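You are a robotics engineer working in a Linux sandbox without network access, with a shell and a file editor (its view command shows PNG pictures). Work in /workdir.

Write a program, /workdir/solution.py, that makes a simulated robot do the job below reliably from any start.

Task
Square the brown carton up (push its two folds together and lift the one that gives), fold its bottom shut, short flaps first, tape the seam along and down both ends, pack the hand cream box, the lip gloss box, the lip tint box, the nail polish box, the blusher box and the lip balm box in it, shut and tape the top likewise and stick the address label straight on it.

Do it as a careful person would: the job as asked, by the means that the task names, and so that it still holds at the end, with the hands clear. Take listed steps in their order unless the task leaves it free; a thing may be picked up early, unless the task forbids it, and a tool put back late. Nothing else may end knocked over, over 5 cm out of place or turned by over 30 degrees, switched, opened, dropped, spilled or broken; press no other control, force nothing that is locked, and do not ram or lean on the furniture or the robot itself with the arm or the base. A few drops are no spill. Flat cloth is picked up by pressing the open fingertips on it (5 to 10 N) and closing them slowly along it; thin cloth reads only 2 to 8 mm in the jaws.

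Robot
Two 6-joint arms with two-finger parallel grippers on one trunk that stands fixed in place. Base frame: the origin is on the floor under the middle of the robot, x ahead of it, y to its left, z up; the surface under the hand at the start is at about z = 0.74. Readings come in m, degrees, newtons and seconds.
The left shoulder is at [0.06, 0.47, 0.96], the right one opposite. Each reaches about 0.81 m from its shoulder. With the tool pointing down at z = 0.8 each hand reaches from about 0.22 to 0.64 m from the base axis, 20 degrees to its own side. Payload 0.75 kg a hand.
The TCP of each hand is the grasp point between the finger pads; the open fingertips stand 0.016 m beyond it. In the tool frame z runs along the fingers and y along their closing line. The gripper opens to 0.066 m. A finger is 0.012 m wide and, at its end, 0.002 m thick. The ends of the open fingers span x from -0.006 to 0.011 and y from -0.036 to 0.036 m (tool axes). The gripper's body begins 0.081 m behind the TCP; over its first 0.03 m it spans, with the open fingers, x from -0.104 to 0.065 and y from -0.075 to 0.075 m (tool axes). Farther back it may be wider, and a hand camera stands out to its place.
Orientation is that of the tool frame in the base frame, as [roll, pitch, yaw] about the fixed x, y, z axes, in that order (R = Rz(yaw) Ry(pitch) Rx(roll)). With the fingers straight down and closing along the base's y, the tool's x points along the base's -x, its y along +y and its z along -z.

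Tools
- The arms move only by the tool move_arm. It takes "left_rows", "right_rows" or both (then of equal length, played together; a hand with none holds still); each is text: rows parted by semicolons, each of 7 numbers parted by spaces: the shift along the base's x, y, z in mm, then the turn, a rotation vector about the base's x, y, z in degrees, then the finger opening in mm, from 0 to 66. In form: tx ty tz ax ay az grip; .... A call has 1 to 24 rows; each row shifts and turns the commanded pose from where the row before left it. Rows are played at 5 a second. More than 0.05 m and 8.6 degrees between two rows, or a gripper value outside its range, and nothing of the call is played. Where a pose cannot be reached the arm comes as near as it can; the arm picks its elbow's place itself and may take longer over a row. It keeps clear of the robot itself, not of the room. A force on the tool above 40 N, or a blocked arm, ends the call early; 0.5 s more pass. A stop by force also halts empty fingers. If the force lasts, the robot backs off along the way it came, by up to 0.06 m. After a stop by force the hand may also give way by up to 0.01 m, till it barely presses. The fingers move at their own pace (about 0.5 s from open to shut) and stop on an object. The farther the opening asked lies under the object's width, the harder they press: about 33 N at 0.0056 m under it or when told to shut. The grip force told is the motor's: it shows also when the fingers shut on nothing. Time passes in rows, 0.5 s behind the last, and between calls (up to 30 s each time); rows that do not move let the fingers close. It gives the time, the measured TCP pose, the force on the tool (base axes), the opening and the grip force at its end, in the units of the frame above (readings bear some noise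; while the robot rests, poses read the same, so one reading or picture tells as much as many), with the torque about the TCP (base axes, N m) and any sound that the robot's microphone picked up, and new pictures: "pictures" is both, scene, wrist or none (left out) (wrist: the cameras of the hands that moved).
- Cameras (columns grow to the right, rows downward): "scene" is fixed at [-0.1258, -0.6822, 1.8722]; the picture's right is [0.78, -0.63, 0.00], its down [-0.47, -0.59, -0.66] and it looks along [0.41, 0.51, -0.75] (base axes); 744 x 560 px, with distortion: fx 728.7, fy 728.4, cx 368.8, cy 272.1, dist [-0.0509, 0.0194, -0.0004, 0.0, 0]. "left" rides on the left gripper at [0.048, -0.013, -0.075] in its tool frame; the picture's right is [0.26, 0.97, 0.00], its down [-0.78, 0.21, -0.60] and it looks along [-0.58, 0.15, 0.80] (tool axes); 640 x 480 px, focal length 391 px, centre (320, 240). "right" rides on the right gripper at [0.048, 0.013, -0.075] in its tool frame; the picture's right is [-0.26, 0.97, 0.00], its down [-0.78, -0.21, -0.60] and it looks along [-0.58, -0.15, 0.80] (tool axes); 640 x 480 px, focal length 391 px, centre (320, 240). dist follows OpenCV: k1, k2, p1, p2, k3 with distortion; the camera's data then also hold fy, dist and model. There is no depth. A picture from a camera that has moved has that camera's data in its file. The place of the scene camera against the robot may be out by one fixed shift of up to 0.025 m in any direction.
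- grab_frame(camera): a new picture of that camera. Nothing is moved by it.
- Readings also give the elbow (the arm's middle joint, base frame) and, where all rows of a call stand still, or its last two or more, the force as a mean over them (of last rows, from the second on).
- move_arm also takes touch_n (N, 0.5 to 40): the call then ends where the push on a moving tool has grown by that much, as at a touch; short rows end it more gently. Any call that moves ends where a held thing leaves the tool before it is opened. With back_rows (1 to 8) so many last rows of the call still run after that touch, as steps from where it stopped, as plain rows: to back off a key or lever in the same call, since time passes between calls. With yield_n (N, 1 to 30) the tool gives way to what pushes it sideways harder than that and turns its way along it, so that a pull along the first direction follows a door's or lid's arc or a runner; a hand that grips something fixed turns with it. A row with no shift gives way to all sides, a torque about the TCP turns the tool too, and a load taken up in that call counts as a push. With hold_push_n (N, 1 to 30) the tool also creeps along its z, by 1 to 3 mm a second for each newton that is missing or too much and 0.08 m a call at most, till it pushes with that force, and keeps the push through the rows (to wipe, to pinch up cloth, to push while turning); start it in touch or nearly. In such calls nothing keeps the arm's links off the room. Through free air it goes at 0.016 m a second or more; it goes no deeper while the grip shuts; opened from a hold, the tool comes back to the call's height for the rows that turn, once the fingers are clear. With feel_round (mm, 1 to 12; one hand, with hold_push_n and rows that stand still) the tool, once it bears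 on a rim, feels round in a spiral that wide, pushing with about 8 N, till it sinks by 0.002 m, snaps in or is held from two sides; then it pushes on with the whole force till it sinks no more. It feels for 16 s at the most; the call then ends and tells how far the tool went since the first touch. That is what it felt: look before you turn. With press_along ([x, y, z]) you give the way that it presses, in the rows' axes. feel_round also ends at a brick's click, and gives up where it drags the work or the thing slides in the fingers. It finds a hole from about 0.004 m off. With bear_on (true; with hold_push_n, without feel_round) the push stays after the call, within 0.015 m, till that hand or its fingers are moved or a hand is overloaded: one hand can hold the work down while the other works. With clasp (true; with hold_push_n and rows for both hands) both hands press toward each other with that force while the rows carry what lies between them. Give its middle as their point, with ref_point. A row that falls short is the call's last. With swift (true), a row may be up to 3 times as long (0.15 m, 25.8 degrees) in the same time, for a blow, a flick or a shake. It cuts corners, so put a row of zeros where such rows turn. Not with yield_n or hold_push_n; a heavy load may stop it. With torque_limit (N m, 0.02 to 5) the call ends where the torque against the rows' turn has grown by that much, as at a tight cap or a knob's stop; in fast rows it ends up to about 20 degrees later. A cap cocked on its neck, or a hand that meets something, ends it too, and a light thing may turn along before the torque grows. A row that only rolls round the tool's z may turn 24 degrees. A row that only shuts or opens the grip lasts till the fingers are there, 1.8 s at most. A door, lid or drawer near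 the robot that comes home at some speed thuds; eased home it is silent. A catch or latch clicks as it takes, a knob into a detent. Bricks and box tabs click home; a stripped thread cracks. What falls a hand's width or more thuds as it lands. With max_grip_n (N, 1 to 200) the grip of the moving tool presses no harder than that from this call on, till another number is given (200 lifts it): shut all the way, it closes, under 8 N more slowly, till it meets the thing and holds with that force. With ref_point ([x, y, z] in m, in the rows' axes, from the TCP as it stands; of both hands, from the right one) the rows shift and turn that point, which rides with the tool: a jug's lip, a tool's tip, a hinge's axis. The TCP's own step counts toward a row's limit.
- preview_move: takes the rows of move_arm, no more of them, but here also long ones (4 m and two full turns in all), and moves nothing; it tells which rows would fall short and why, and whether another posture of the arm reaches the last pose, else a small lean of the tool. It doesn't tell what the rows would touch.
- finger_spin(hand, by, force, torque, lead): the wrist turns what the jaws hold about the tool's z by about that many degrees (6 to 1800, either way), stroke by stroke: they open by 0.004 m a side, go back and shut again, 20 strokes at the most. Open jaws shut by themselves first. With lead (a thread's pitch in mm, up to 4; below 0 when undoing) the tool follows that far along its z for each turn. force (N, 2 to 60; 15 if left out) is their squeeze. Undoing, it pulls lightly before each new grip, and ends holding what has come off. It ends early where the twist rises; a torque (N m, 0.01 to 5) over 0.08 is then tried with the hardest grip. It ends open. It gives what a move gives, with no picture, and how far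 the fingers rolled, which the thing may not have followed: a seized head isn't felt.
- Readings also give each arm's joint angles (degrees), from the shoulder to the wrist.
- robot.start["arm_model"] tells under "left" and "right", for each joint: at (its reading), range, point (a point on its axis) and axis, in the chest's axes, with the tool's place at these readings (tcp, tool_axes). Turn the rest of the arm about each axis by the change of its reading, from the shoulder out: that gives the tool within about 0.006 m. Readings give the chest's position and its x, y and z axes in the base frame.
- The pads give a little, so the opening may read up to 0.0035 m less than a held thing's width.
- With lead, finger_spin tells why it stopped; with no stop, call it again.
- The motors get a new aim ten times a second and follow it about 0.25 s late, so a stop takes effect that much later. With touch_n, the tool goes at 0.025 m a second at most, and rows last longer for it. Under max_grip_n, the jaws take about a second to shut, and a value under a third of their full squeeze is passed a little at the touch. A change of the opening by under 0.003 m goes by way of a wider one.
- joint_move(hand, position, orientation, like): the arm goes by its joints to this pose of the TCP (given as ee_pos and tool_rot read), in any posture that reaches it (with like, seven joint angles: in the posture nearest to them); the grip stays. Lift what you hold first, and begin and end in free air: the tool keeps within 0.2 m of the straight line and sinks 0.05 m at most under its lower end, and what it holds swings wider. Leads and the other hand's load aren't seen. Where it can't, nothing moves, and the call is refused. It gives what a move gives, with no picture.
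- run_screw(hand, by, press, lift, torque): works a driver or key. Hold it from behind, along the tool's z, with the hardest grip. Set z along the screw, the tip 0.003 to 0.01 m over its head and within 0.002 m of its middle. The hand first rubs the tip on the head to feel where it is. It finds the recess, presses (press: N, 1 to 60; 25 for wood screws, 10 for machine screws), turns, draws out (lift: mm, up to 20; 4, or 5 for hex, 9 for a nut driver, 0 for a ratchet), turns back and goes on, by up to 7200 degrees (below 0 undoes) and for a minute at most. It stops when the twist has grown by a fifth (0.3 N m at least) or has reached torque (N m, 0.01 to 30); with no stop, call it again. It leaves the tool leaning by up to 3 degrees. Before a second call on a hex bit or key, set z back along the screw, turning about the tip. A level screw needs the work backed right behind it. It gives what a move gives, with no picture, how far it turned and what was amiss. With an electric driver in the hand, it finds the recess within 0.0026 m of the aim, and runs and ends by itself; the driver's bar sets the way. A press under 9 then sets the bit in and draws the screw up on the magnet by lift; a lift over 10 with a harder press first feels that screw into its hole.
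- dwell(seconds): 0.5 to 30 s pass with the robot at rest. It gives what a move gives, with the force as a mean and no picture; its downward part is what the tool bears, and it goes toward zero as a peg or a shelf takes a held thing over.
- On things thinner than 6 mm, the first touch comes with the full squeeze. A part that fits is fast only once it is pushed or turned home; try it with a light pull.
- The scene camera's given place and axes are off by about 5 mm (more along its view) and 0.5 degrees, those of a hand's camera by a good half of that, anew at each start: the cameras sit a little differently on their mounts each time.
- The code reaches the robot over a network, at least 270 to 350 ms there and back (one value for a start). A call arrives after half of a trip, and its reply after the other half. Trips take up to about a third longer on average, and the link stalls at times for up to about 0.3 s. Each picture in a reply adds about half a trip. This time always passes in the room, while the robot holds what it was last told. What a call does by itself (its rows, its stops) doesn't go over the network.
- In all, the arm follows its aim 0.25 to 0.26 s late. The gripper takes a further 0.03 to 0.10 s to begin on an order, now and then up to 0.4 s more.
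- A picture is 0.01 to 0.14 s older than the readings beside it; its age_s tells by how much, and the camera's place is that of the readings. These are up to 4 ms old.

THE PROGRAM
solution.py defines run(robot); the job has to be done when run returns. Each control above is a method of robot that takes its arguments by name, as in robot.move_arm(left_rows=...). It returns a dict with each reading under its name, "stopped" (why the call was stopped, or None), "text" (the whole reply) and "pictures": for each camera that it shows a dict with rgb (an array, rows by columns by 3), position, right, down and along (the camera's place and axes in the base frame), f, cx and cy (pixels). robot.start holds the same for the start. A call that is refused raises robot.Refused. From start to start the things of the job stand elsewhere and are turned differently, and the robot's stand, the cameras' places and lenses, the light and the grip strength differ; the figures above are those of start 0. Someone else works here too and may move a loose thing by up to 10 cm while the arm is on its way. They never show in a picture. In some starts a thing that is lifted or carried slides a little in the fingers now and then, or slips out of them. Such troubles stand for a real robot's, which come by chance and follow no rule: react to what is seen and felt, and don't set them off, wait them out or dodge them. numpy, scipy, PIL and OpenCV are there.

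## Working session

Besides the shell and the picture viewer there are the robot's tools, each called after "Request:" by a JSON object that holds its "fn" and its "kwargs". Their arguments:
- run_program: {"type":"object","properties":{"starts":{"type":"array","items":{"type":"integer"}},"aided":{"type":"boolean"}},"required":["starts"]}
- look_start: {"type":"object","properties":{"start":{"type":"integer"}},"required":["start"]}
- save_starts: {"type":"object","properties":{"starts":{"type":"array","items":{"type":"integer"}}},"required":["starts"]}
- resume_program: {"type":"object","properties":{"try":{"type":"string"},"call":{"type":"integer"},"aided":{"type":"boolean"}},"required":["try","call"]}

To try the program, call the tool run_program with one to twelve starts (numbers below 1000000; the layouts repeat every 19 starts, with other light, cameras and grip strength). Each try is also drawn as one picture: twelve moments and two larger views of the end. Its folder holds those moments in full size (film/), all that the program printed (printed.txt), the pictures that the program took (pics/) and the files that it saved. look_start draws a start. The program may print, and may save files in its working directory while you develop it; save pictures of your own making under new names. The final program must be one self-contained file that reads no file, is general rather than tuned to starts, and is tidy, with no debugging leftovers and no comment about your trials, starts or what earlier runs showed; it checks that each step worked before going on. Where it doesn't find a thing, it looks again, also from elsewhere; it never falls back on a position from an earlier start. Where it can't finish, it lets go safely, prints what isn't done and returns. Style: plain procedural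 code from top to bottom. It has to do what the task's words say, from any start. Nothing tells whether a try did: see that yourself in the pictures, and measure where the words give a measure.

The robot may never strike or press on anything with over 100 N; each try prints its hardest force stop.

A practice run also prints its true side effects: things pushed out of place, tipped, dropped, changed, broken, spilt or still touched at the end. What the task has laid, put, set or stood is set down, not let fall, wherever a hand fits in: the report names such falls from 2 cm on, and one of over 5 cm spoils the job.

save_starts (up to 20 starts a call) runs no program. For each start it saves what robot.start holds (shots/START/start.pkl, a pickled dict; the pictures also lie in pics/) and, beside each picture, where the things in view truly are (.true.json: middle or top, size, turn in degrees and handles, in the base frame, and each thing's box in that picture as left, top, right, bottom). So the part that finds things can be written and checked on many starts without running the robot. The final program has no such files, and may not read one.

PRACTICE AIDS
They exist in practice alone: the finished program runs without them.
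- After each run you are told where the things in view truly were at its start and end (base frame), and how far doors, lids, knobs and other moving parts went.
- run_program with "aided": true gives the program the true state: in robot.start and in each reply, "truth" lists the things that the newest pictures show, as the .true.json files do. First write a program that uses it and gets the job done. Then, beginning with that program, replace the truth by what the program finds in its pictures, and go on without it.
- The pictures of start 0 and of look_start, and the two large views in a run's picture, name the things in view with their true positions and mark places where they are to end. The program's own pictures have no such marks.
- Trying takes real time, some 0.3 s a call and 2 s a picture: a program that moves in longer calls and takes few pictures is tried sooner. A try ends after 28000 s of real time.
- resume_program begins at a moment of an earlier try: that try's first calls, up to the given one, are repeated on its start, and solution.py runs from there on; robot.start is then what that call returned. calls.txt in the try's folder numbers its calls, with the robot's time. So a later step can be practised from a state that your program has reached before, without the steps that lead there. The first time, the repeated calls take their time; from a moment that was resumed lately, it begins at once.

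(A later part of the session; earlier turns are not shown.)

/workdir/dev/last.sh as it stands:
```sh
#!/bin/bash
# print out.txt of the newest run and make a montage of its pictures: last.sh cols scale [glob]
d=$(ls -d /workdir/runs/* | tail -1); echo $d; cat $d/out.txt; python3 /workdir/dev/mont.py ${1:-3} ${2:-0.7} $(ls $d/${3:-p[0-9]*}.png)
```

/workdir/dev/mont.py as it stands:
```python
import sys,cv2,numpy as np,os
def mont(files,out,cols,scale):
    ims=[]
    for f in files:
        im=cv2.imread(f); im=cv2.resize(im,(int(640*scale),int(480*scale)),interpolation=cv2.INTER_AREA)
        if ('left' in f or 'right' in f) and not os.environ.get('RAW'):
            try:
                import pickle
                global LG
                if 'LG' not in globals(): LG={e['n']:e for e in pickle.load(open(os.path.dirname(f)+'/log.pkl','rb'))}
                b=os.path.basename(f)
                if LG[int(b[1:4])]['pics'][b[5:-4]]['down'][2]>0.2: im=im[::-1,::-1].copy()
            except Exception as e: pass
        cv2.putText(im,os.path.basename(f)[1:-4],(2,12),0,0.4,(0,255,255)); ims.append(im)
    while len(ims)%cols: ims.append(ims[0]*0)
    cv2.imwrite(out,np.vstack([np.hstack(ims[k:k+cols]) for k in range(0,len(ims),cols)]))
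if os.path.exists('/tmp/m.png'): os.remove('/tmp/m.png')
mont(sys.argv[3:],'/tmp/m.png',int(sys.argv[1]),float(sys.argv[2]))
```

```bash
cd /workdir/dev; ls; cat x21.py; cat i_tape.py
```

```text
a_base.py
b_vision.py
c_plan.py
cal1.pkl
cal1.py
cal2.py
e1.py
e2.py
e3.py
e_survey.py
fit1.py
fit1b.py
fit1c.py
fit2.py
g_handle.py
i_tape.py
kin0.py
last.sh
lib0.py
lib1.py
mk.sh
mock.py
mont.py
off.py
old_a_base.txt
ov1.py
ov2.py
ov3.py
t1.py
t2.py
things11.json
tips.py
tq.py
vis.py
x1.py
x10.py
x11.py
x12.py
x13.py
x14.py
x15.py
x16.py
x17.py
x18.py
x19.py
x2.py
x20.py
x21.py
x3.py
x4.py
x5.py
x6.py
x7.py
x8.py
x9.py
y_dev.py
z_g1.py
z_g2.py
z_k.py
z_sag.py
z_t1.py
z_t2.py
RESUME=('033_start11',149)
def main():
    truth_hold(True); top,seam,far=lid(S['box']); W=GUN_WEIGHT*EZ
    def g(s,h,a,f,speed=0.04,**o):
        S['push']['right']=W+f[0]*seam-f[1]*EZ
        move({'right':[gun_pose(top+seam*s+EZ*h,seam,rad(a))]},speed,**o); gg('%.3f %.3f'%(s,h))
    g(-0.135,-0.035,-3,(0,0),rest=1,pictures='both'); truth_hold()
    g(-0.115,-0.035,-3,(4,0),0.02,rest=4); pics('scene'); truth_hold(); truth_box()
    g(-0.115,-0.015,-3,(4,0)); 
    g(-0.115,0.0,-3,(3,0)); pics('left')
    g(-0.111,0.009,-3,(3,3))
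    g(-0.10,0.012,0,(2,8)); pics('left'); truth_hold()
    g(-0.07,0.012,5,(2,8)); pics('left'); truth_hold(); truth_box()
    g(-0.04,0.012,10,(2,8)); pics('left','scene'); truth_hold(); truth_box()


# ---------------------------------------------------------------- the tape gun

# In the gun's axes: x from the handle to the roller, z from the side plate to the roll.
ROLLER, ROLL, HANDLE = vec(0.1415, -0.0505, 0), vec(0.037, 0.0085, 0), vec(-0.040, -0.017, 0)
ROLLER_RADIUS, GUN_WEIGHT = 0.012, 4.5
GUN_BALLS = np.array([[*ROLLER[:2], 0.012, 0.02], [*ROLLER[:2], -0.012, 0.02], [*ROLL, 0.06], [0.105, -0.03, 0, 0.03],
                      [-0.14, -0.017, 0, 0.022], [-0.1, -0.017, 0, 0.022]])


def gun_hold(pitch):
    """The tool's pose in the gun's axes, when the gun has swung down between the fingertips by an angle."""
    R = tool(vec(np.sin(pitch), 0, -np.cos(pitch)), x=EX)
    return tip_pose(HANDLE - 0.012 * EZ, R, (0.003, 0, TIP - 0.003))


def hold_gun(hold):
    S["hold"] = hold
    S["held"]["right"] = np.column_stack([(GUN_BALLS[:, :3] - hold[0]) @ hold[1], GUN_BALLS[:, 3]])


def take_gun():
    """Lift the gun by its handle; its head swings down until the handle rests on the gripper."""
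    at, axes = S["gun"]
    hold = gun_hold(rad(8))
    grasp = at + axes @ hold[0], axes @ hold[1]
    enter({"right": [shifted(grasp, 0.09 * EZ)]}, {"right": 0.05})
    move({"right": [grasp]}, 0.06, rest=1)
    set_grip("right", 0)
    S["push"]["right"] = GUN_WEIGHT * EZ
    S["things"].pop("red tape gun", None)
    move({"right": [shifted(grasp, 0.06 * EZ + 0.01 * axes[:, 0]), shifted(grasp, 0.15 * EZ + 0.04 * axes[:, 0])]}, 0.06)
    hold_gun(gun_hold(rad(55)))
    up = vec(0.38, -0.26, 1.06)
    move({"right": [(up, grasp[1])] + [(up, tool(-EZ, x=heading(rad(a)))) for a in (-60, -140)]}, 0.12)


def gun_pose(roller, seam, lean, hold=None):
    """The tool's pose for a place of the roller, with the handle leaning along the way it is drawn."""
    hold = hold or S["hold"]
    x, y = -EZ * np.cos(lean) - seam * np.sin(lean), EZ * np.sin(lean) - seam * np.cos(lean)
    axes = np.column_stack([x, y, np.cross(x, y)])
    return roller + axes @ (hold[0] - ROLLER), axes @ hold[1]


def lid(box):
    """The middle of the shut flaps' upper face, the direction of the seam, and the one across it to the far side."""
    seam = long_axis(box)
    return box["at"] + EZ * (DEEP + BOARD) / 2, seam, np.cross(seam, EZ)


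def straddle(box, along, lean):
    """The left hand's way down on both long flaps, one finger on each."""
    top, seam, _ = lid(box)
    R = tool(-EZ * np.cos(lean) - seam * np.sin(lean), x=seam)
    return [tip_pose(top + seam * along + EZ * up, R, (0.008, 0, TIP)) for up in (0.075, 0.03, 0.0)]
```

```bash
cd /workdir/dev; cat a_base.py y_dev.py
```

```text
import cv2
import numpy as np
from scipy.ndimage import map_coordinates
from scipy.spatial.transform import Rotation

TABLE = 0.74
HANDS = ("left", "right")
SIDE = {"left": 1.0, "right": -1.0}
EX, EY, EZ = np.eye(3)
rad, deg, norm = np.radians, np.degrees, np.linalg.norm

# What the program knows at the moment: last reply, commands, calibration, things.
S = {}


class Unfinished(Exception):
    """A step did not work out and cannot be made good."""


# ---------------------------------------------------------------- geometry

def vec(*v):
    return np.array(v, float)


def unit(v):
    return np.asarray(v, float) / norm(v)


def wrap(a):
    return (a + np.pi) % (2 * np.pi) - np.pi


def turn(v):
    return Rotation.from_rotvec(v).as_matrix()


def turn_of(R):
    return Rotation.from_matrix(R).as_rotvec()


def rot_y(a):
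    c, s = np.cos(a), np.sin(a)
    return np.array([[c, 0, s], [0, 1, 0], [-s, 0, c]])


def rot_z(a):
    c, s = np.cos(a), np.sin(a)
    return np.array([[c, -s, 0], [s, c, 0], [0, 0, 1]])


def heading(a):
    return vec(np.cos(a), np.sin(a), 0)


def bearing(v):
    return np.arctan2(v[1], v[0])


def tool(z, x=None, y=None):
    """Tool axes with the fingers along z and either x or y as near as may be to the one given."""
    z = unit(z)
    x = unit(np.cross(y, z)) if x is None else unit(x - z * np.dot(x, z))
    return np.column_stack([x, np.cross(z, x), z])


# ---------------------------------------------------------------- arm model

SHOULDER = {h: vec(0.06, 0.47 * SIDE[h], 0.96) for h in HANDS}
JOINT_SIGN = {"left": vec(-1, 1, 1, -1, 1, -1), "right": np.ones(6)}
LIMITS = rad([[-120, 120], [-80, 64], [30, 165], [-164, 164], [10, 116], [-164, 164]])
UPPER_ARM, FOREARM, HAND = vec(0.0595, 0, 0.3), 0.3, 0.1997
SAG = rad([0, 1.0, 1.15, 4.2, 3.2, 0])
FRICTION = rad([0.12, 0.53, 0.35, 0.17, 0.2, 0.18])
STIFFNESS = vec(65, 400, 340, 70, 130, 10)
TIP = 0.016


def chain(hand, q):
    """TCP, tool axes, and a point on and the direction of each joint's axis."""
    base = rot_z(q[0])
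    upper = base @ rot_y(q[1])
    fore = upper @ rot_y(q[2])
    rolled = fore @ rot_z(q[3])
    R = rolled @ rot_y(q[4]) @ rot_z(q[5])
    elbow = SHOULDER[hand] + upper @ UPPER_ARM
    wrist = elbow + FOREARM * fore[:, 2]
    points = np.array([SHOULDER[hand], SHOULDER[hand], elbow, wrist, wrist, wrist])
    axes = np.array([EZ, base[:, 1], base[:, 1], fore[:, 2], rolled[:, 1], R[:, 2]])
    return wrist + HAND * R[:, 2], R, points, axes


def fk(hand, q):
    return chain(hand, q)[:2]


def solve(hand, p, R, branch=1):
    """Joint angles that put the tool at p, R, whatever their limits, or None beyond the reach."""
    w = p - HAND * R[:, 2] - SHOULDER[hand]
    upper = norm(UPPER_ARM)
    c = (w @ w - upper ** 2 - FOREARM ** 2) / (2 * upper * FOREARM)
    if abs(c) > 1:
        return None
    bend, crook = np.arccos(c), np.arctan2(UPPER_ARM[0], UPPER_ARM[2])
    lift = np.arctan2(norm(w[:2]), w[2]) - crook
    lift -= np.arctan2(FOREARM * np.sin(bend), upper + FOREARM * c)
    M = (rot_z(bearing(w)) @ rot_y(lift + bend + crook)).T @ R
    return vec(bearing(w), lift, bend + crook, np.arctan2(branch * M[1, 2], branch * M[0, 2]),
               branch * np.arccos(np.clip(M[2, 2], -1, 1)), np.arctan2(branch * M[2, 1], -branch * M[2, 0]))


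def room_in_joints(q):
    """How far the joints are from their limits, the stretched elbow and the straight wrist."""
    return -1.0 if q is None else min((q - LIMITS[:, 0]).min(), (LIMITS[:, 1] - q).min())


def ik(hand, p, R, slack=0.0):
    q = solve(hand, p, R)
    return q if room_in_joints(q) > -slack else None


def sag(hand, q):
    """How far each joint hangs beyond its command under the arm's own weight."""
    p, R, points, axes = chain(hand, q)
    masses = ((points[2], 1.0, 2), (points[3], 1.0, 3), (p - 0.1 * R[:, 2], 0.8, 6))
    load = np.zeros(6)
    for at, mass, joints in masses:
        load[:joints] -= mass * np.cross(axes, at - points)[:joints, 2]
    return SAG * load


def give(hand, q, force):
    """How far each joint gives way when the fingertips push with a force."""
    p, R, points, axes = chain(hand, q)
    return np.cross(axes, p + TIP * R[:, 2] - points) @ force / STIFFNESS


def read_pose(hand, reply):
    R = Rotation.from_euler("xyz", reply[hand + "_tool_rot"], degrees=True).as_matrix()
    return np.array(reply[hand + "_ee_pos"], float), R


def read_joints(hand, reply):
    q = rad(np.delete(reply[hand + "_joint angles"], 2)) * JOINT_SIGN[hand]
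    finer = solve(hand, *read_pose(hand, reply), 1 if q[4] > 0 else -1)
    return finer if finer is not None and np.abs(finer - q).max() < 0.01 else q


def joints(hand):
    return read_joints(hand, S["reply"]) + S["offset"][hand]


def where(hand):
    """The tool's true pose, by the last reading and the calibration."""
    return fk(hand, joints(hand))


def aim(hand):
    """The pose the tool was last sent to."""
    return fk(hand, S["q"][hand])


def width(hand):
    return S["reply"][hand + "_width"]


# ---------------------------------------------------------------- motion

def call(name, **arguments):
    """Call a control. Readings that its reply lacks are kept from the one before."""
    S["reply"] = {**S["reply"], "pictures": {}, **getattr(S["robot"], name)(**arguments)}
    return S["reply"]


def command_pose(hand, q):
    """The command that brings the joints to q in spite of offset, sag and friction."""
    drag = np.clip(S["drag"][hand] + (q - S["q"][hand]) / rad(0.25), -1, 1)
    S["drag"][hand], S["q"][hand] = drag, q
    extra = FRICTION * drag + give(hand, q, S["push"][hand]) - sag(hand, q)
    return fk(hand, q - S["offset"][hand] + extra)


def row_text(hand, q, grip):
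    (p0, R0), (p1, R1) = S["command"][hand], command_pose(hand, q)
    shift, swing = p1 - p0, turn_of(R1 @ R0.T)
    shift *= min(1, 0.0495 / max(norm(shift), 1e-9))
    swing *= min(1, rad(8.5) / max(norm(swing), 1e-9))
    S["command"][hand], S["grip"][hand] = (p0 + shift, turn(swing) @ R0), grip
    return " ".join("%.3f" % v for v in (*shift * 1000, *deg(swing), grip * 1000))


def take_stop(hands):
    """After a stop the robot's command is near the measured pose."""
    for h in hands:
        S["command"][h], S["q"][h], S["drag"][h] = read_pose(h, S["reply"]), joints(h), np.zeros(6)
    S["unsure"] = set(HANDS)


def trim(hand):
    """In free air, what the tool is off its aim tells where the robot's command truly stands."""
    share = 1.0 if hand in S["unsure"] else 0.5
    S["unsure"].discard(hand)
    (p0, R0), (p1, R1), (p, R) = aim(hand), where(hand), S["command"][hand]
    S["command"][hand] = p + share * (p1 - p0), turn(share * turn_of(R1 @ R0.T)) @ R


def play(tracks, pictures=None, **options):
    """Play a list of (joints, opening) for each hand. False if the robot stopped on the way."""
    count = max(len(t) for t in tracks.values())
    for start in range(0, count, 24):
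        span = range(start, min(start + 24, count))
        rows = {h + "_rows": ";".join(row_text(h, *t[min(k, len(t) - 1)]) for k in span)
                for h, t in tracks.items()}
        if pictures and span[-1] == count - 1:
            rows["pictures"] = pictures
        reply = call("move_arm", **rows, **options)
        if reply["stopped"] or "out of reach" in reply["text"]:
            take_stop(tracks)
            return False
    return True


def between(a, b, t):
    return a[0] + (b[0] - a[0]) * t, turn(turn_of(b[1] @ a[1].T) * t) @ a[1]


def rows_needed(a, b, speed):
    angle = deg(norm(turn_of(b[1] @ a[1].T)))
    return int(np.ceil(max(norm(b[0] - a[0]) / (speed * 0.2), angle / min(7.0, speed * 60), 1)))


def track_through(hand, poses, slack=0.0):
    """Joint angles along the poses, or None if they do not follow each other within the limits."""
    track = []
    for p, R in poses:
        q = ik(hand, p, R, slack)
        if q is None or (track and np.abs(q - track[-1]).max() > 1.0):
            return None
        track.append(q)
    return track


def move(paths, speed=0.1, grip=None, rest=0, **options):
    """Move the hands in step, in straight lines through their lists of poses."""
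    last = {h: aim(h) for h in paths}
    poses = {h: [] for h in paths}
    for k in range(max(len(p) for p in paths.values())):
        goal = {h: p[min(k, len(p) - 1)] for h, p in paths.items()}
        count = max(rows_needed(last[h], goal[h], speed) for h in paths)
        for h in paths:
            poses[h] += [between(last[h], goal[h], (i + 1) / count) for i in range(count)]
        last = goal
    tracks = {}
    for h in paths:
        track = track_through(h, [aim(h)] + poses[h] + poses[h][-1:] * rest, rad(5))
        if track is None:
            raise Unfinished("the %s hand cannot reach %s" % (h, np.round(last[h][0], 2)))
        opening = (grip or {}).get(h, S["grip"][h])
        tracks[h] = [(q, opening) for q in track[1:]]
    return play(tracks, **options)


def go(hand, p, R=None, speed=0.1, grip=None, **options):
    goal = (np.asarray(p, float), aim(hand)[1] if R is None else R)
    return move({hand: [goal]}, speed, None if grip is None else {hand: grip}, **options)


def set_grip(hand, opening, rest=2, **options):
    return play({hand: [(S["q"][hand], opening)] * (1 + rest)}, **options)


def joint_line(hand, q0, q1, step=0.04):
    count = max(1, int(np.abs(q1 - q0).max() / rad(14)))
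    for _ in range(60):
        track = [q0 + (q1 - q0) * k / count for k in range(count + 1)]
        poses = [fk(hand, q) for q in track]
        if all(norm(b[0] - a[0]) < step and norm(turn_of(b[1] @ a[1].T)) < rad(7.3)
               for a, b in zip(poses, poses[1:])):
            break
        count += 1 + count // 10
    return track[1:]


def joint_track(hand, stations):
    track = [S["q"][hand]]
    for q in stations:
        track += joint_line(hand, track[-1], q)
    return track[1:]


def swing(goals, grip=None, rest=0, **options):
    """Move the hands by their joints, in straight lines through their lists of postures."""
    tracks = {h: joint_track(h, stations) + stations[-1:] * rest for h, stations in goals.items()}
    return play({h: [(q, (grip or {}).get(h, S["grip"][h])) for q in t] for h, t in tracks.items()}, **options)


def jump(hand, q):
    """Let the robot find its own way to a posture; this also makes its command known."""
    before = {key: S[key][hand] for key in ("q", "drag")}
    p, R = command_pose(hand, q)
    try:
        call("joint_move", hand=hand, position=p.tolist(),
             orientation=Rotation.from_matrix(R).as_euler("xyz", degrees=True).tolist(),
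             like=np.insert(deg(q * JOINT_SIGN[hand]), 2, 0).tolist())
    except S["robot"].Refused:
        S["q"][hand], S["drag"][hand] = before["q"], before["drag"]
        return False
    S["command"][hand] = p, R
    S["unsure"].discard(hand)
    if S["reply"]["stopped"]:
        take_stop([hand])
    return not S["reply"]["stopped"]


def begin(robot):
    S.clear()
    S.update(robot=robot, reply=robot.start, command={}, q={}, drag={},
             grip={h: 0.066 for h in HANDS}, offset={h: np.zeros(6) for h in HANDS},
             push={h: np.zeros(3) for h in HANDS},
             things={}, held={h: np.zeros((0, 4)) for h in HANDS},
             mount={c: np.zeros(6) for c in HANDS + ("scene",)})
    take_stop(HANDS)


# ================= dev harness
import pickle, json, os, time, glob, traceback
np.set_printoptions(precision=4, suppress=True, linewidth=220)
LOG=[]; N=[0]
_call=call
def call(name, **a):
    r=_call(name, **a); N[0]+=1
    LOG.append(dict(n=N[0],name=name,args=a,r={k:v for k,v in r.items() if k!='pictures'},pics={c:{k:v for k,v in p.items() if k!='rgb'} for c,p in (r.get('pictures') or {}).items()},
        q=dict(S['q']),command=dict(S['command']),drag=dict(S['drag']),offset=dict(S['offset']),mount=dict(S['mount']),S=pickle.dumps({k:v for k,v in S.items() if k not in('robot','reply')})))
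    for c,p in (r.get('pictures') or {}).items(): cv2.imwrite('p%03d_%s.png'%(N[0],c),np.ascontiguousarray(p['rgb'][...,::-1]))
    odd=[l for l in r['text'].split('\n') if not l.startswith(('left_','right_','time_s','chest','taken','stops so far','left joints','right joints','pictures')) and l.strip()]
    if odd: say('[%d]'%N[0],' | '.join(odd)[:260])
    return r
OUT=[]
def say(*a):
    with open('out.txt','a') as f: f.write(' '.join(str(v) for v in a)+'\n')
print=say
def ckpt(name):
    st={k:v for k,v in S.items() if k not in('robot','reply')}
    pickle.dump((N[0],st),open('ck_%s.pkl'%name,'wb')); say('CKPT',name,'call',N[0],'t',S['reply']['time_s'])
def load(robot,path):
    n,st=pickle.load(open(path,'rb')); S.clear(); S.update(st); S['robot']=robot; S['reply']=robot.start; N[0]=n; S.setdefault('push',{h:np.zeros(3) for h in HANDS})
def T(name):
    for t in S['reply'].get('truth') or []:
        if t['name']==name: return t
SEEN={}
def tr(tag=''):
    o=[]
    for t in S['reply'].get('truth') or []:
        n=t['name']
        if n=='brown carton': o.insert(0,'carton %s yaw %s tilt %s'%(t['centre'],t['yaw'],t['tilt']))
        elif 'now' in t: o.append(''.join(w[0] if w not in('back','bottom') else w[:2] for w in n.split()[2:])+'=%.0f'%t['now'])
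    say('   T',tag,'#%d'%N[0],' '.join(o[:1]+sorted(o[1:])))
def sh(h,tag=''):
    p,R=where(h); a=aim(h)
    say(tag,'#%d'%N[0],h[0],'t',S['reply']['time_s'],'p',p.round(3),'err',((p-a[0])*1000).round(1),deg(turn_of(R@a[1].T)).round(1),'F',S['reply'][h+'_ft_force'],S['reply'][h+'_torque'],'w',width(h))
def wall():
    for n in('right','left'):
        w=T('brown carton %s wall'%n)
        if w: return w['now']
    w=T('brown carton back wall'); return 180-w['now'] if w else None
def pics(*cs):
    for c in cs: call('grab_frame',camera=c)
def watchdog():
    import threading
    def watch():
        n,t=N[0],time.process_time()
        while True:
            time.sleep(2)
            if N[0]!=n: n,t=N[0],time.process_time()
            if time.process_time()-t>150 or N[0]>2500: say('WATCHDOG'); pickle.dump(LOG,open('log.pkl','wb')); os._exit(3)
    threading.Thread(target=watch,daemon=True).start()
def run(robot):
    watchdog()
    try:
        if robot.start['time_s']==0: begin(robot)
        else:
            d=glob.glob('/workdir/runs/%s*'%RESUME[0])[0]
            if isinstance(RESUME[1],str): load(robot,d+'/ck_%s.pkl'%RESUME[1])
            else:
                e=[e for e in pickle.load(open(d+'/log.pkl','rb')) if e['n']==RESUME[1]][0]
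                S.clear(); S.update(pickle.loads(e['S'])); S['robot']=robot; S['reply']={**e['r'],**robot.start}; N[0]=e['n']
                if e['r']['stopped']: take_stop(HANDS)
        S.setdefault('unsure',set(HANDS)); S.setdefault('things',{}); S.setdefault('held',{h:np.zeros((0,4)) for h in HANDS})
        main()
    except Exception: say(traceback.format_exc())
    finally:
        try: ckpt('end')
        finally: pickle.dump(LOG,open('log.pkl','wb'))
def tg(*names):
    for n in names:
        t=T(n); say('   ',n,t and {k:v for k,v in t.items() if k not in('name','box','size')})
def extra():
    known=('hand cream','lip ','nail','blusher','address','brown carton','label feeder','white','red tape gun')
    for t in S['reply'].get('truth') or []:
        if not t['name'].startswith(known): say('   X',{k:v for k,v in t.items() if k!='box'})
def gs(tag=''):
    t=T('red tape gun'); h='right'; p,R=where(h); a=aim(h); c=T('brown carton')
    say(tag,'#%d'%N[0],'err',((p-a[0])*1000).round(1),deg(turn_of(R@a[1].T)).round(1),'F',S['reply'][h+'_ft_force'],'w',width(h),'gun',t and (t['centre'],t['yaw'],t['tilt']),'cart',c and (c['centre'],c['yaw'],c['tilt'])); extra()
NAMES=['front','right','back','left']
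def truth_box(off=(0.005,0.003,0)):
    """carton state from the truth of the newest pictures"""
    old=S.get('tbox') or dict(shear=np.pi/2,flaps=np.zeros(8))
    fl=old['flaps'].copy(); w=wall(); shear=rad(w) if w else old['shear']
    items=[(0,T('brown carton'))]+[(k,T('brown carton %s wall'%NAMES[k])) for k in (1,2,3)]
    for e,end in enumerate(('bottom','top')):
        for k in range(4):
            t=T('brown carton %s %s flap'%(NAMES[k],end)); items.append((4+4*e+k,t))
            if t: fl[4*e+k]=rad(t['now'])
    b=dict(at=np.zeros(3),R=np.eye(3),shear=shear,flaps=fl); C,A,H=box_boards(b)
    P=[];Q=[]
    for k,t in items:
        if t:
            P.append(C[k]); Q.append(t['centre'])
            if k>=4: P.append(C[k]-A[k,1]*FLAP/2); Q.append(t['pivot'])
    P=np.array(P);Q=np.array(Q); R=Rotation.align_vectors(Q-Q.mean(0),P-P.mean(0))[0].as_matrix()
    b['R']=R; b['at']=Q.mean(0)-R@P.mean(0)+off; S['tbox']=b
    say('   box',b['at'].round(3),'X',R[:,0].round(2),'Y',R[:,1].round(2),'shear %.0f'%deg(shear),'flaps',deg(fl).round(),'rms %.1f'%(1000*np.sqrt(((P@R.T+b['at']-off-Q)**2).sum(1).mean())))
    return b
def level(b):
    """snap the pose to rest on the table"""
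    R=b['R']; k=np.abs(R[2]).argmax(); v=R[:,k]*np.sign(R[2,k]); a=np.cross(v,EZ)
    return dict(b,R=turn(a)@R)

def truth_things():
    for t in json.load(open('/workdir/dev/things11.json')):
        S['things'][t['name']]=block(vec(*t['centre'])+(0.005,0.003,0),rad(t['yaw']),np.array(t['size'])/2)
def why(paths,leave_out=('carton',),opening=None):
    boxes=surroundings(leave_out)
    for h,path in paths.items():
        for pose in path:
            q=solve(h,*pose)
            say('  why',h,pose[0].round(3),'z',pose[1][:,2].round(2),None if q is None else (deg(q).round().astype(int),'gap %.3f'%gap_to_boxes(balls_of(h,q,fingers=False),boxes)))
_best_of=best_of
def best_of(candidates,enough=0.02,**o):
    candidates=list(candidates)
    try: return _best_of(candidates,enough,**o)
    except Unfinished:
        for c in candidates[:int(os.environ.get('WHY',2))]: say('cand'); why(c,o.get('leave_out',()))
        raise
_way_to=way_to
def way_to(hand,goal,beside,opening,**o):
    t=time.process_time(); w=_way_to(hand,goal,beside,opening,**o)
    if w is None or time.process_time()-t>1:
        g=lambda q:'%s box %.3f arm %.3f'%(deg(q).round().astype(int),gap_to_boxes(balls_of(hand,q,opening),surroundings()),gap_between(balls_of(hand,q,opening),beside))
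        say('  way',hand,'NONE' if w is None else len(w),'%.1fs'%(time.process_time()-t),g(S['q'][hand]),'->',g(goal))
    return w
def truth_hold(apply=False):
    t=T('red tape gun')
    if not t or 'handles' not in t: say('   no gun truth'); return
    p,R=where('right'); off=vec(0.005,0.003,0); c=vec(*t['centre'])+off; d=vec(*t['centre'])-t['handles'][0]
    Rg=Rotation.align_vectors([d/0.095,R[:,1]*np.sign(gun_hold(0)[1][1,1])],[vec(0.0935,0.0173,0)/0.095,EY],weights=[1,0.05])[0].as_matrix()
    hold=Rg.T@(p-c),Rg.T@R; z=hold[1][:,2]
    say('   hold gamma %.0f'%deg(np.arctan2(z[0],-z[2])),'tip',((hold[0]+hold[1]@vec(0.003,0,TIP-0.003))*1000).round(),'twist %.0f'%deg(hold[1][0,1]),'roller',(c+Rg@ROLLER).round(3),'tilt',t['tilt'])
    if apply and 'MOCK' not in globals(): hold_gun(hold)
def sync_box():
    b=level(truth_box())
    if 'MOCK' not in globals(): S['box']=b
def gg(tag=''):
    h='right'; p,R=where(h); a=aim(h); top,seam,far=lid(S['box']); t=T('brown carton inside')
    e=(p-a[0])*1000
    say(tag,'#%d'%N[0],'err s/f/z',np.round([e@seam,e@far,e[2]],1),deg(turn_of(R@a[1].T)).round(1),'F',np.round([np.dot(S['reply'][h+'_ft_force'],v) for v in(seam,far,EZ)],1),'w',width(h)); extra()
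```

Request:
{"fn": "resume_program", "kwargs": {"try": "033_start11", "call": 149, "aided": true}}

```text
start 11: the program ran to its end; ended at 402 s after 14 calls; force stops 0; side effects: pc gun is still touched; pc carton back bottom is still touched; pc carton front bottom is still touched; picture: runs/034_start11/film.png
truly, at the start (base frame, m): brown carton middle [0.466, 0.104, 0.742], turned -91.0 degrees; hand cream box middle [0.587, 0.385, 0.762], turned -92.0 degrees; brown carton inside top [0.424, 0.105, 0.813], turned -91.0 degrees; lip gloss box middle [0.589, 0.46, 0.758], turned -92.0 degrees; lip tint box middle [0.445, 0.313, 0.759], turned -92.0 degrees; nail polish box middle [0.585, 0.31, 0.762], turned -92.0 degrees; blusher box middle [0.447, 0.388, 0.757], turned -92.0 degrees; lip balm box middle [0.449, 0.463, 0.758], turned -92.0 degrees; address label middle [0.441, -0.398, 0.82], turned -84.0 degrees; brown carton back bottom flap middle [0.379, -0.034, 0.751], turned to 0.0 degrees (shut 90.0, open 0.0); brown carton front bottom flap middle [0.382, 0.106, 0.742], turned to 0.0 degrees (shut 90.0, open 0.0); brown carton right bottom flap middle [0.382, -0.064, 0.744], turned to -0.0 degrees (shut 90.0, open 0.0); brown carton left bottom flap middle [0.387, 0.136, 0.748], turned to 0.0 degrees (shut 90.0, open 0.0); brown carton back wall middle [0.463, -0.036, 0.751], turned to 178.0 degrees (shut 90.0, open 0.0); brown carton right wall middle [0.462, -0.067, 0.744], turned to 2.0 degrees (shut 90.0, open 0.0); brown carton left wall middle [0.467, 0.134, 0.748], turned to 2.0 degrees (shut 90.0, open 0.0)
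truly, at the end (base frame, m): brown carton middle [0.326, -0.074, 0.859], turned -28.0 degrees; hand cream box middle [0.587, 0.385, 0.762], turned -92.0 degrees; brown carton inside top [0.36, -0.011, 0.901], turned -28.0 degrees; lip gloss box middle [0.589, 0.46, 0.758], turned -92.0 degrees; lip tint box middle [0.445, 0.313, 0.759], turned -92.0 degrees; nail polish box middle [0.585, 0.31, 0.762], turned -92.0 degrees; blusher box middle [0.447, 0.388, 0.757], turned -92.0 degrees; lip balm box middle [0.449, 0.463, 0.758], turned -92.0 degrees; address label middle [0.441, -0.398, 0.82], turned -84.0 degrees; brown carton left bottom flap middle [0.303, 0.017, 0.903], turned to 90.2 degrees (shut 90.0, open 0.0); brown carton left wall middle [0.273, 0.035, 0.859], turned to 87.2 degrees (shut 90.0, open 0.0); red tape gun middle [0.412, -0.034, 1.069], turned -27.0 degrees; brown carton front bottom flap middle [0.343, -0.043, 0.907], turned to 90.3 degrees (shut 90.0, open 0.0); brown carton back bottom flap middle [0.382, 0.018, 0.907], turned to 90.4 degrees (shut 90.0, open 0.0); brown carton back wall middle [0.399, 0.049, 0.859], turned to 92.8 degrees (shut 90.0, open 0.0); brown carton right bottom flap middle [0.422, -0.042, 0.902], turned to 91.1 degrees (shut 90.0, open 0.0)
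truly, parts that move: brown carton back bottom flap turns from 90 (shut) to 0 (open) degrees: 0 at the start, 0 to 90.4 on the way, 90.4 at the end; brown carton front bottom flap turns from 90 (shut) to 0 (open) degrees: 0 at the start, 0 to 90.3 on the way, 90.3 at the end; brown carton right bottom flap turns from 90 (shut) to 0 (open) degrees: -0 at the start, -0 to 91.1 on the way, 91.1 at the end; brown carton left bottom flap turns from 90 (shut) to 0 (open) degrees: 0 at the start, 0 to 90.2 on the way, 90.2 at the end; brown carton back wall turns from 90 (shut) to 0 (open) degrees: 178 at the start, 91.8 to 178 on the way, 92.8 at the end; brown carton right wall turns from 90 (shut) to 0 (open) degrees: 2 at the start, 2 to 88.2 on the way, 87.2 at the end; brown carton left wall turns from 90 (shut) to 0 (open) degrees: 2 at the start, 2 to 88.2 on the way, 87.2 at the end; brown carton left top flap turns from 90 (shut) to 0 (open) degrees: -0 at the start, -0 to -0 on the way, -0 at the end
```

```bash
cd /workdir/dev; ./last.sh 3 0.7
```

```text
/workdir/runs/034_start11
   hold gamma 49 tip [-44. -16. -14.] twist 1 roller [ 0.487 -0.093  0.89 ] tilt 85
-0.135 -0.035 #150 err s/f/z [-1.1  1.7 -8.2] [-0.4  0.7 -0.2] F [-12.3  22.2   0.9] w 0.0214
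   hold gamma 50 tip [-43. -16. -14.] twist 1 roller [ 0.488 -0.071  0.867] tilt 90
-0.115 -0.035 #151 err s/f/z [ 5.7  4.  -7. ] [-0.9 -0.8  2.1] F [-14.4  19.3   0.8] w 0.0214
   hold gamma 50 tip [-43. -16. -13.] twist -0 roller [ 0.472 -0.06   0.866] tilt 90
   box [ 0.368 -0.009  0.859] X [ 0.89 -0.47  0.  ] Y [ 0.  0. -1.] shear 87 flaps [90. 91. 90. 90.  1.  0.  0. -0.] rms 0.7
-0.115 -0.015 #153 err s/f/z [ 6.9  3.3 -7. ] [-1.  -1.   2.4] F [  1.8  -8.7 -11.4] w 0.0214
-0.115 0.000 #154 err s/f/z [6.6 2.6 2.2] [-0.1 -0.6  1.1] F [  7.7 -16.5 -10.8] w 0.0214
-0.111 0.009 #156 err s/f/z [ 5.5  3.3 -2.9] [-0.3 -0.3  1.4] F [  3.6 -11.6  -9.3] w 0.0214
[157] heard: rip
-0.100 0.012 #157 err s/f/z [ -7.4   0.6 -20. ] [-2.6  0.1  1. ] F [-14.1  21.4   3.2] w 0.0214
   hold gamma 50 tip [-43. -16. -14.] twist -1 roller [ 0.469 -0.068  0.901] tilt 88
[159] heard: rip
-0.070 0.012 #159 err s/f/z [-19.2  -3.5 -18. ] [-3.3 -1.2  0.9] F [-12.8  16.3   1.5] w 0.0224
   hold gamma 50 tip [-43. -16. -13.] twist -4 roller [ 0.465 -0.069  0.903] tilt 89
   box [ 0.368 -0.009  0.859] X [ 0.89 -0.47  0.  ] Y [ 0.  0. -1.] shear 87 flaps [90. 91. 90. 90.  1.  0.  0. -0.] rms 0.7
[161] heard: rip
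-0.040 0.012 #161 err s/f/z [10.1  2.4 -1. ] [-0.1 -0.   1.2] F [-0.6 14.6  8.8] w 0.0217
   hold gamma 49 tip [-43. -14. -13.] twist 0 roller [ 0.395 -0.022  0.921] tilt 90
   box [ 0.368 -0.01   0.859] X [ 0.88 -0.47 -0.  ] Y [-0.  0. -1.] shear 87 flaps [90. 91. 90. 90.  1.  0.  0. -0.] rms 0.7
CKPT end call 163 t 400.9
```

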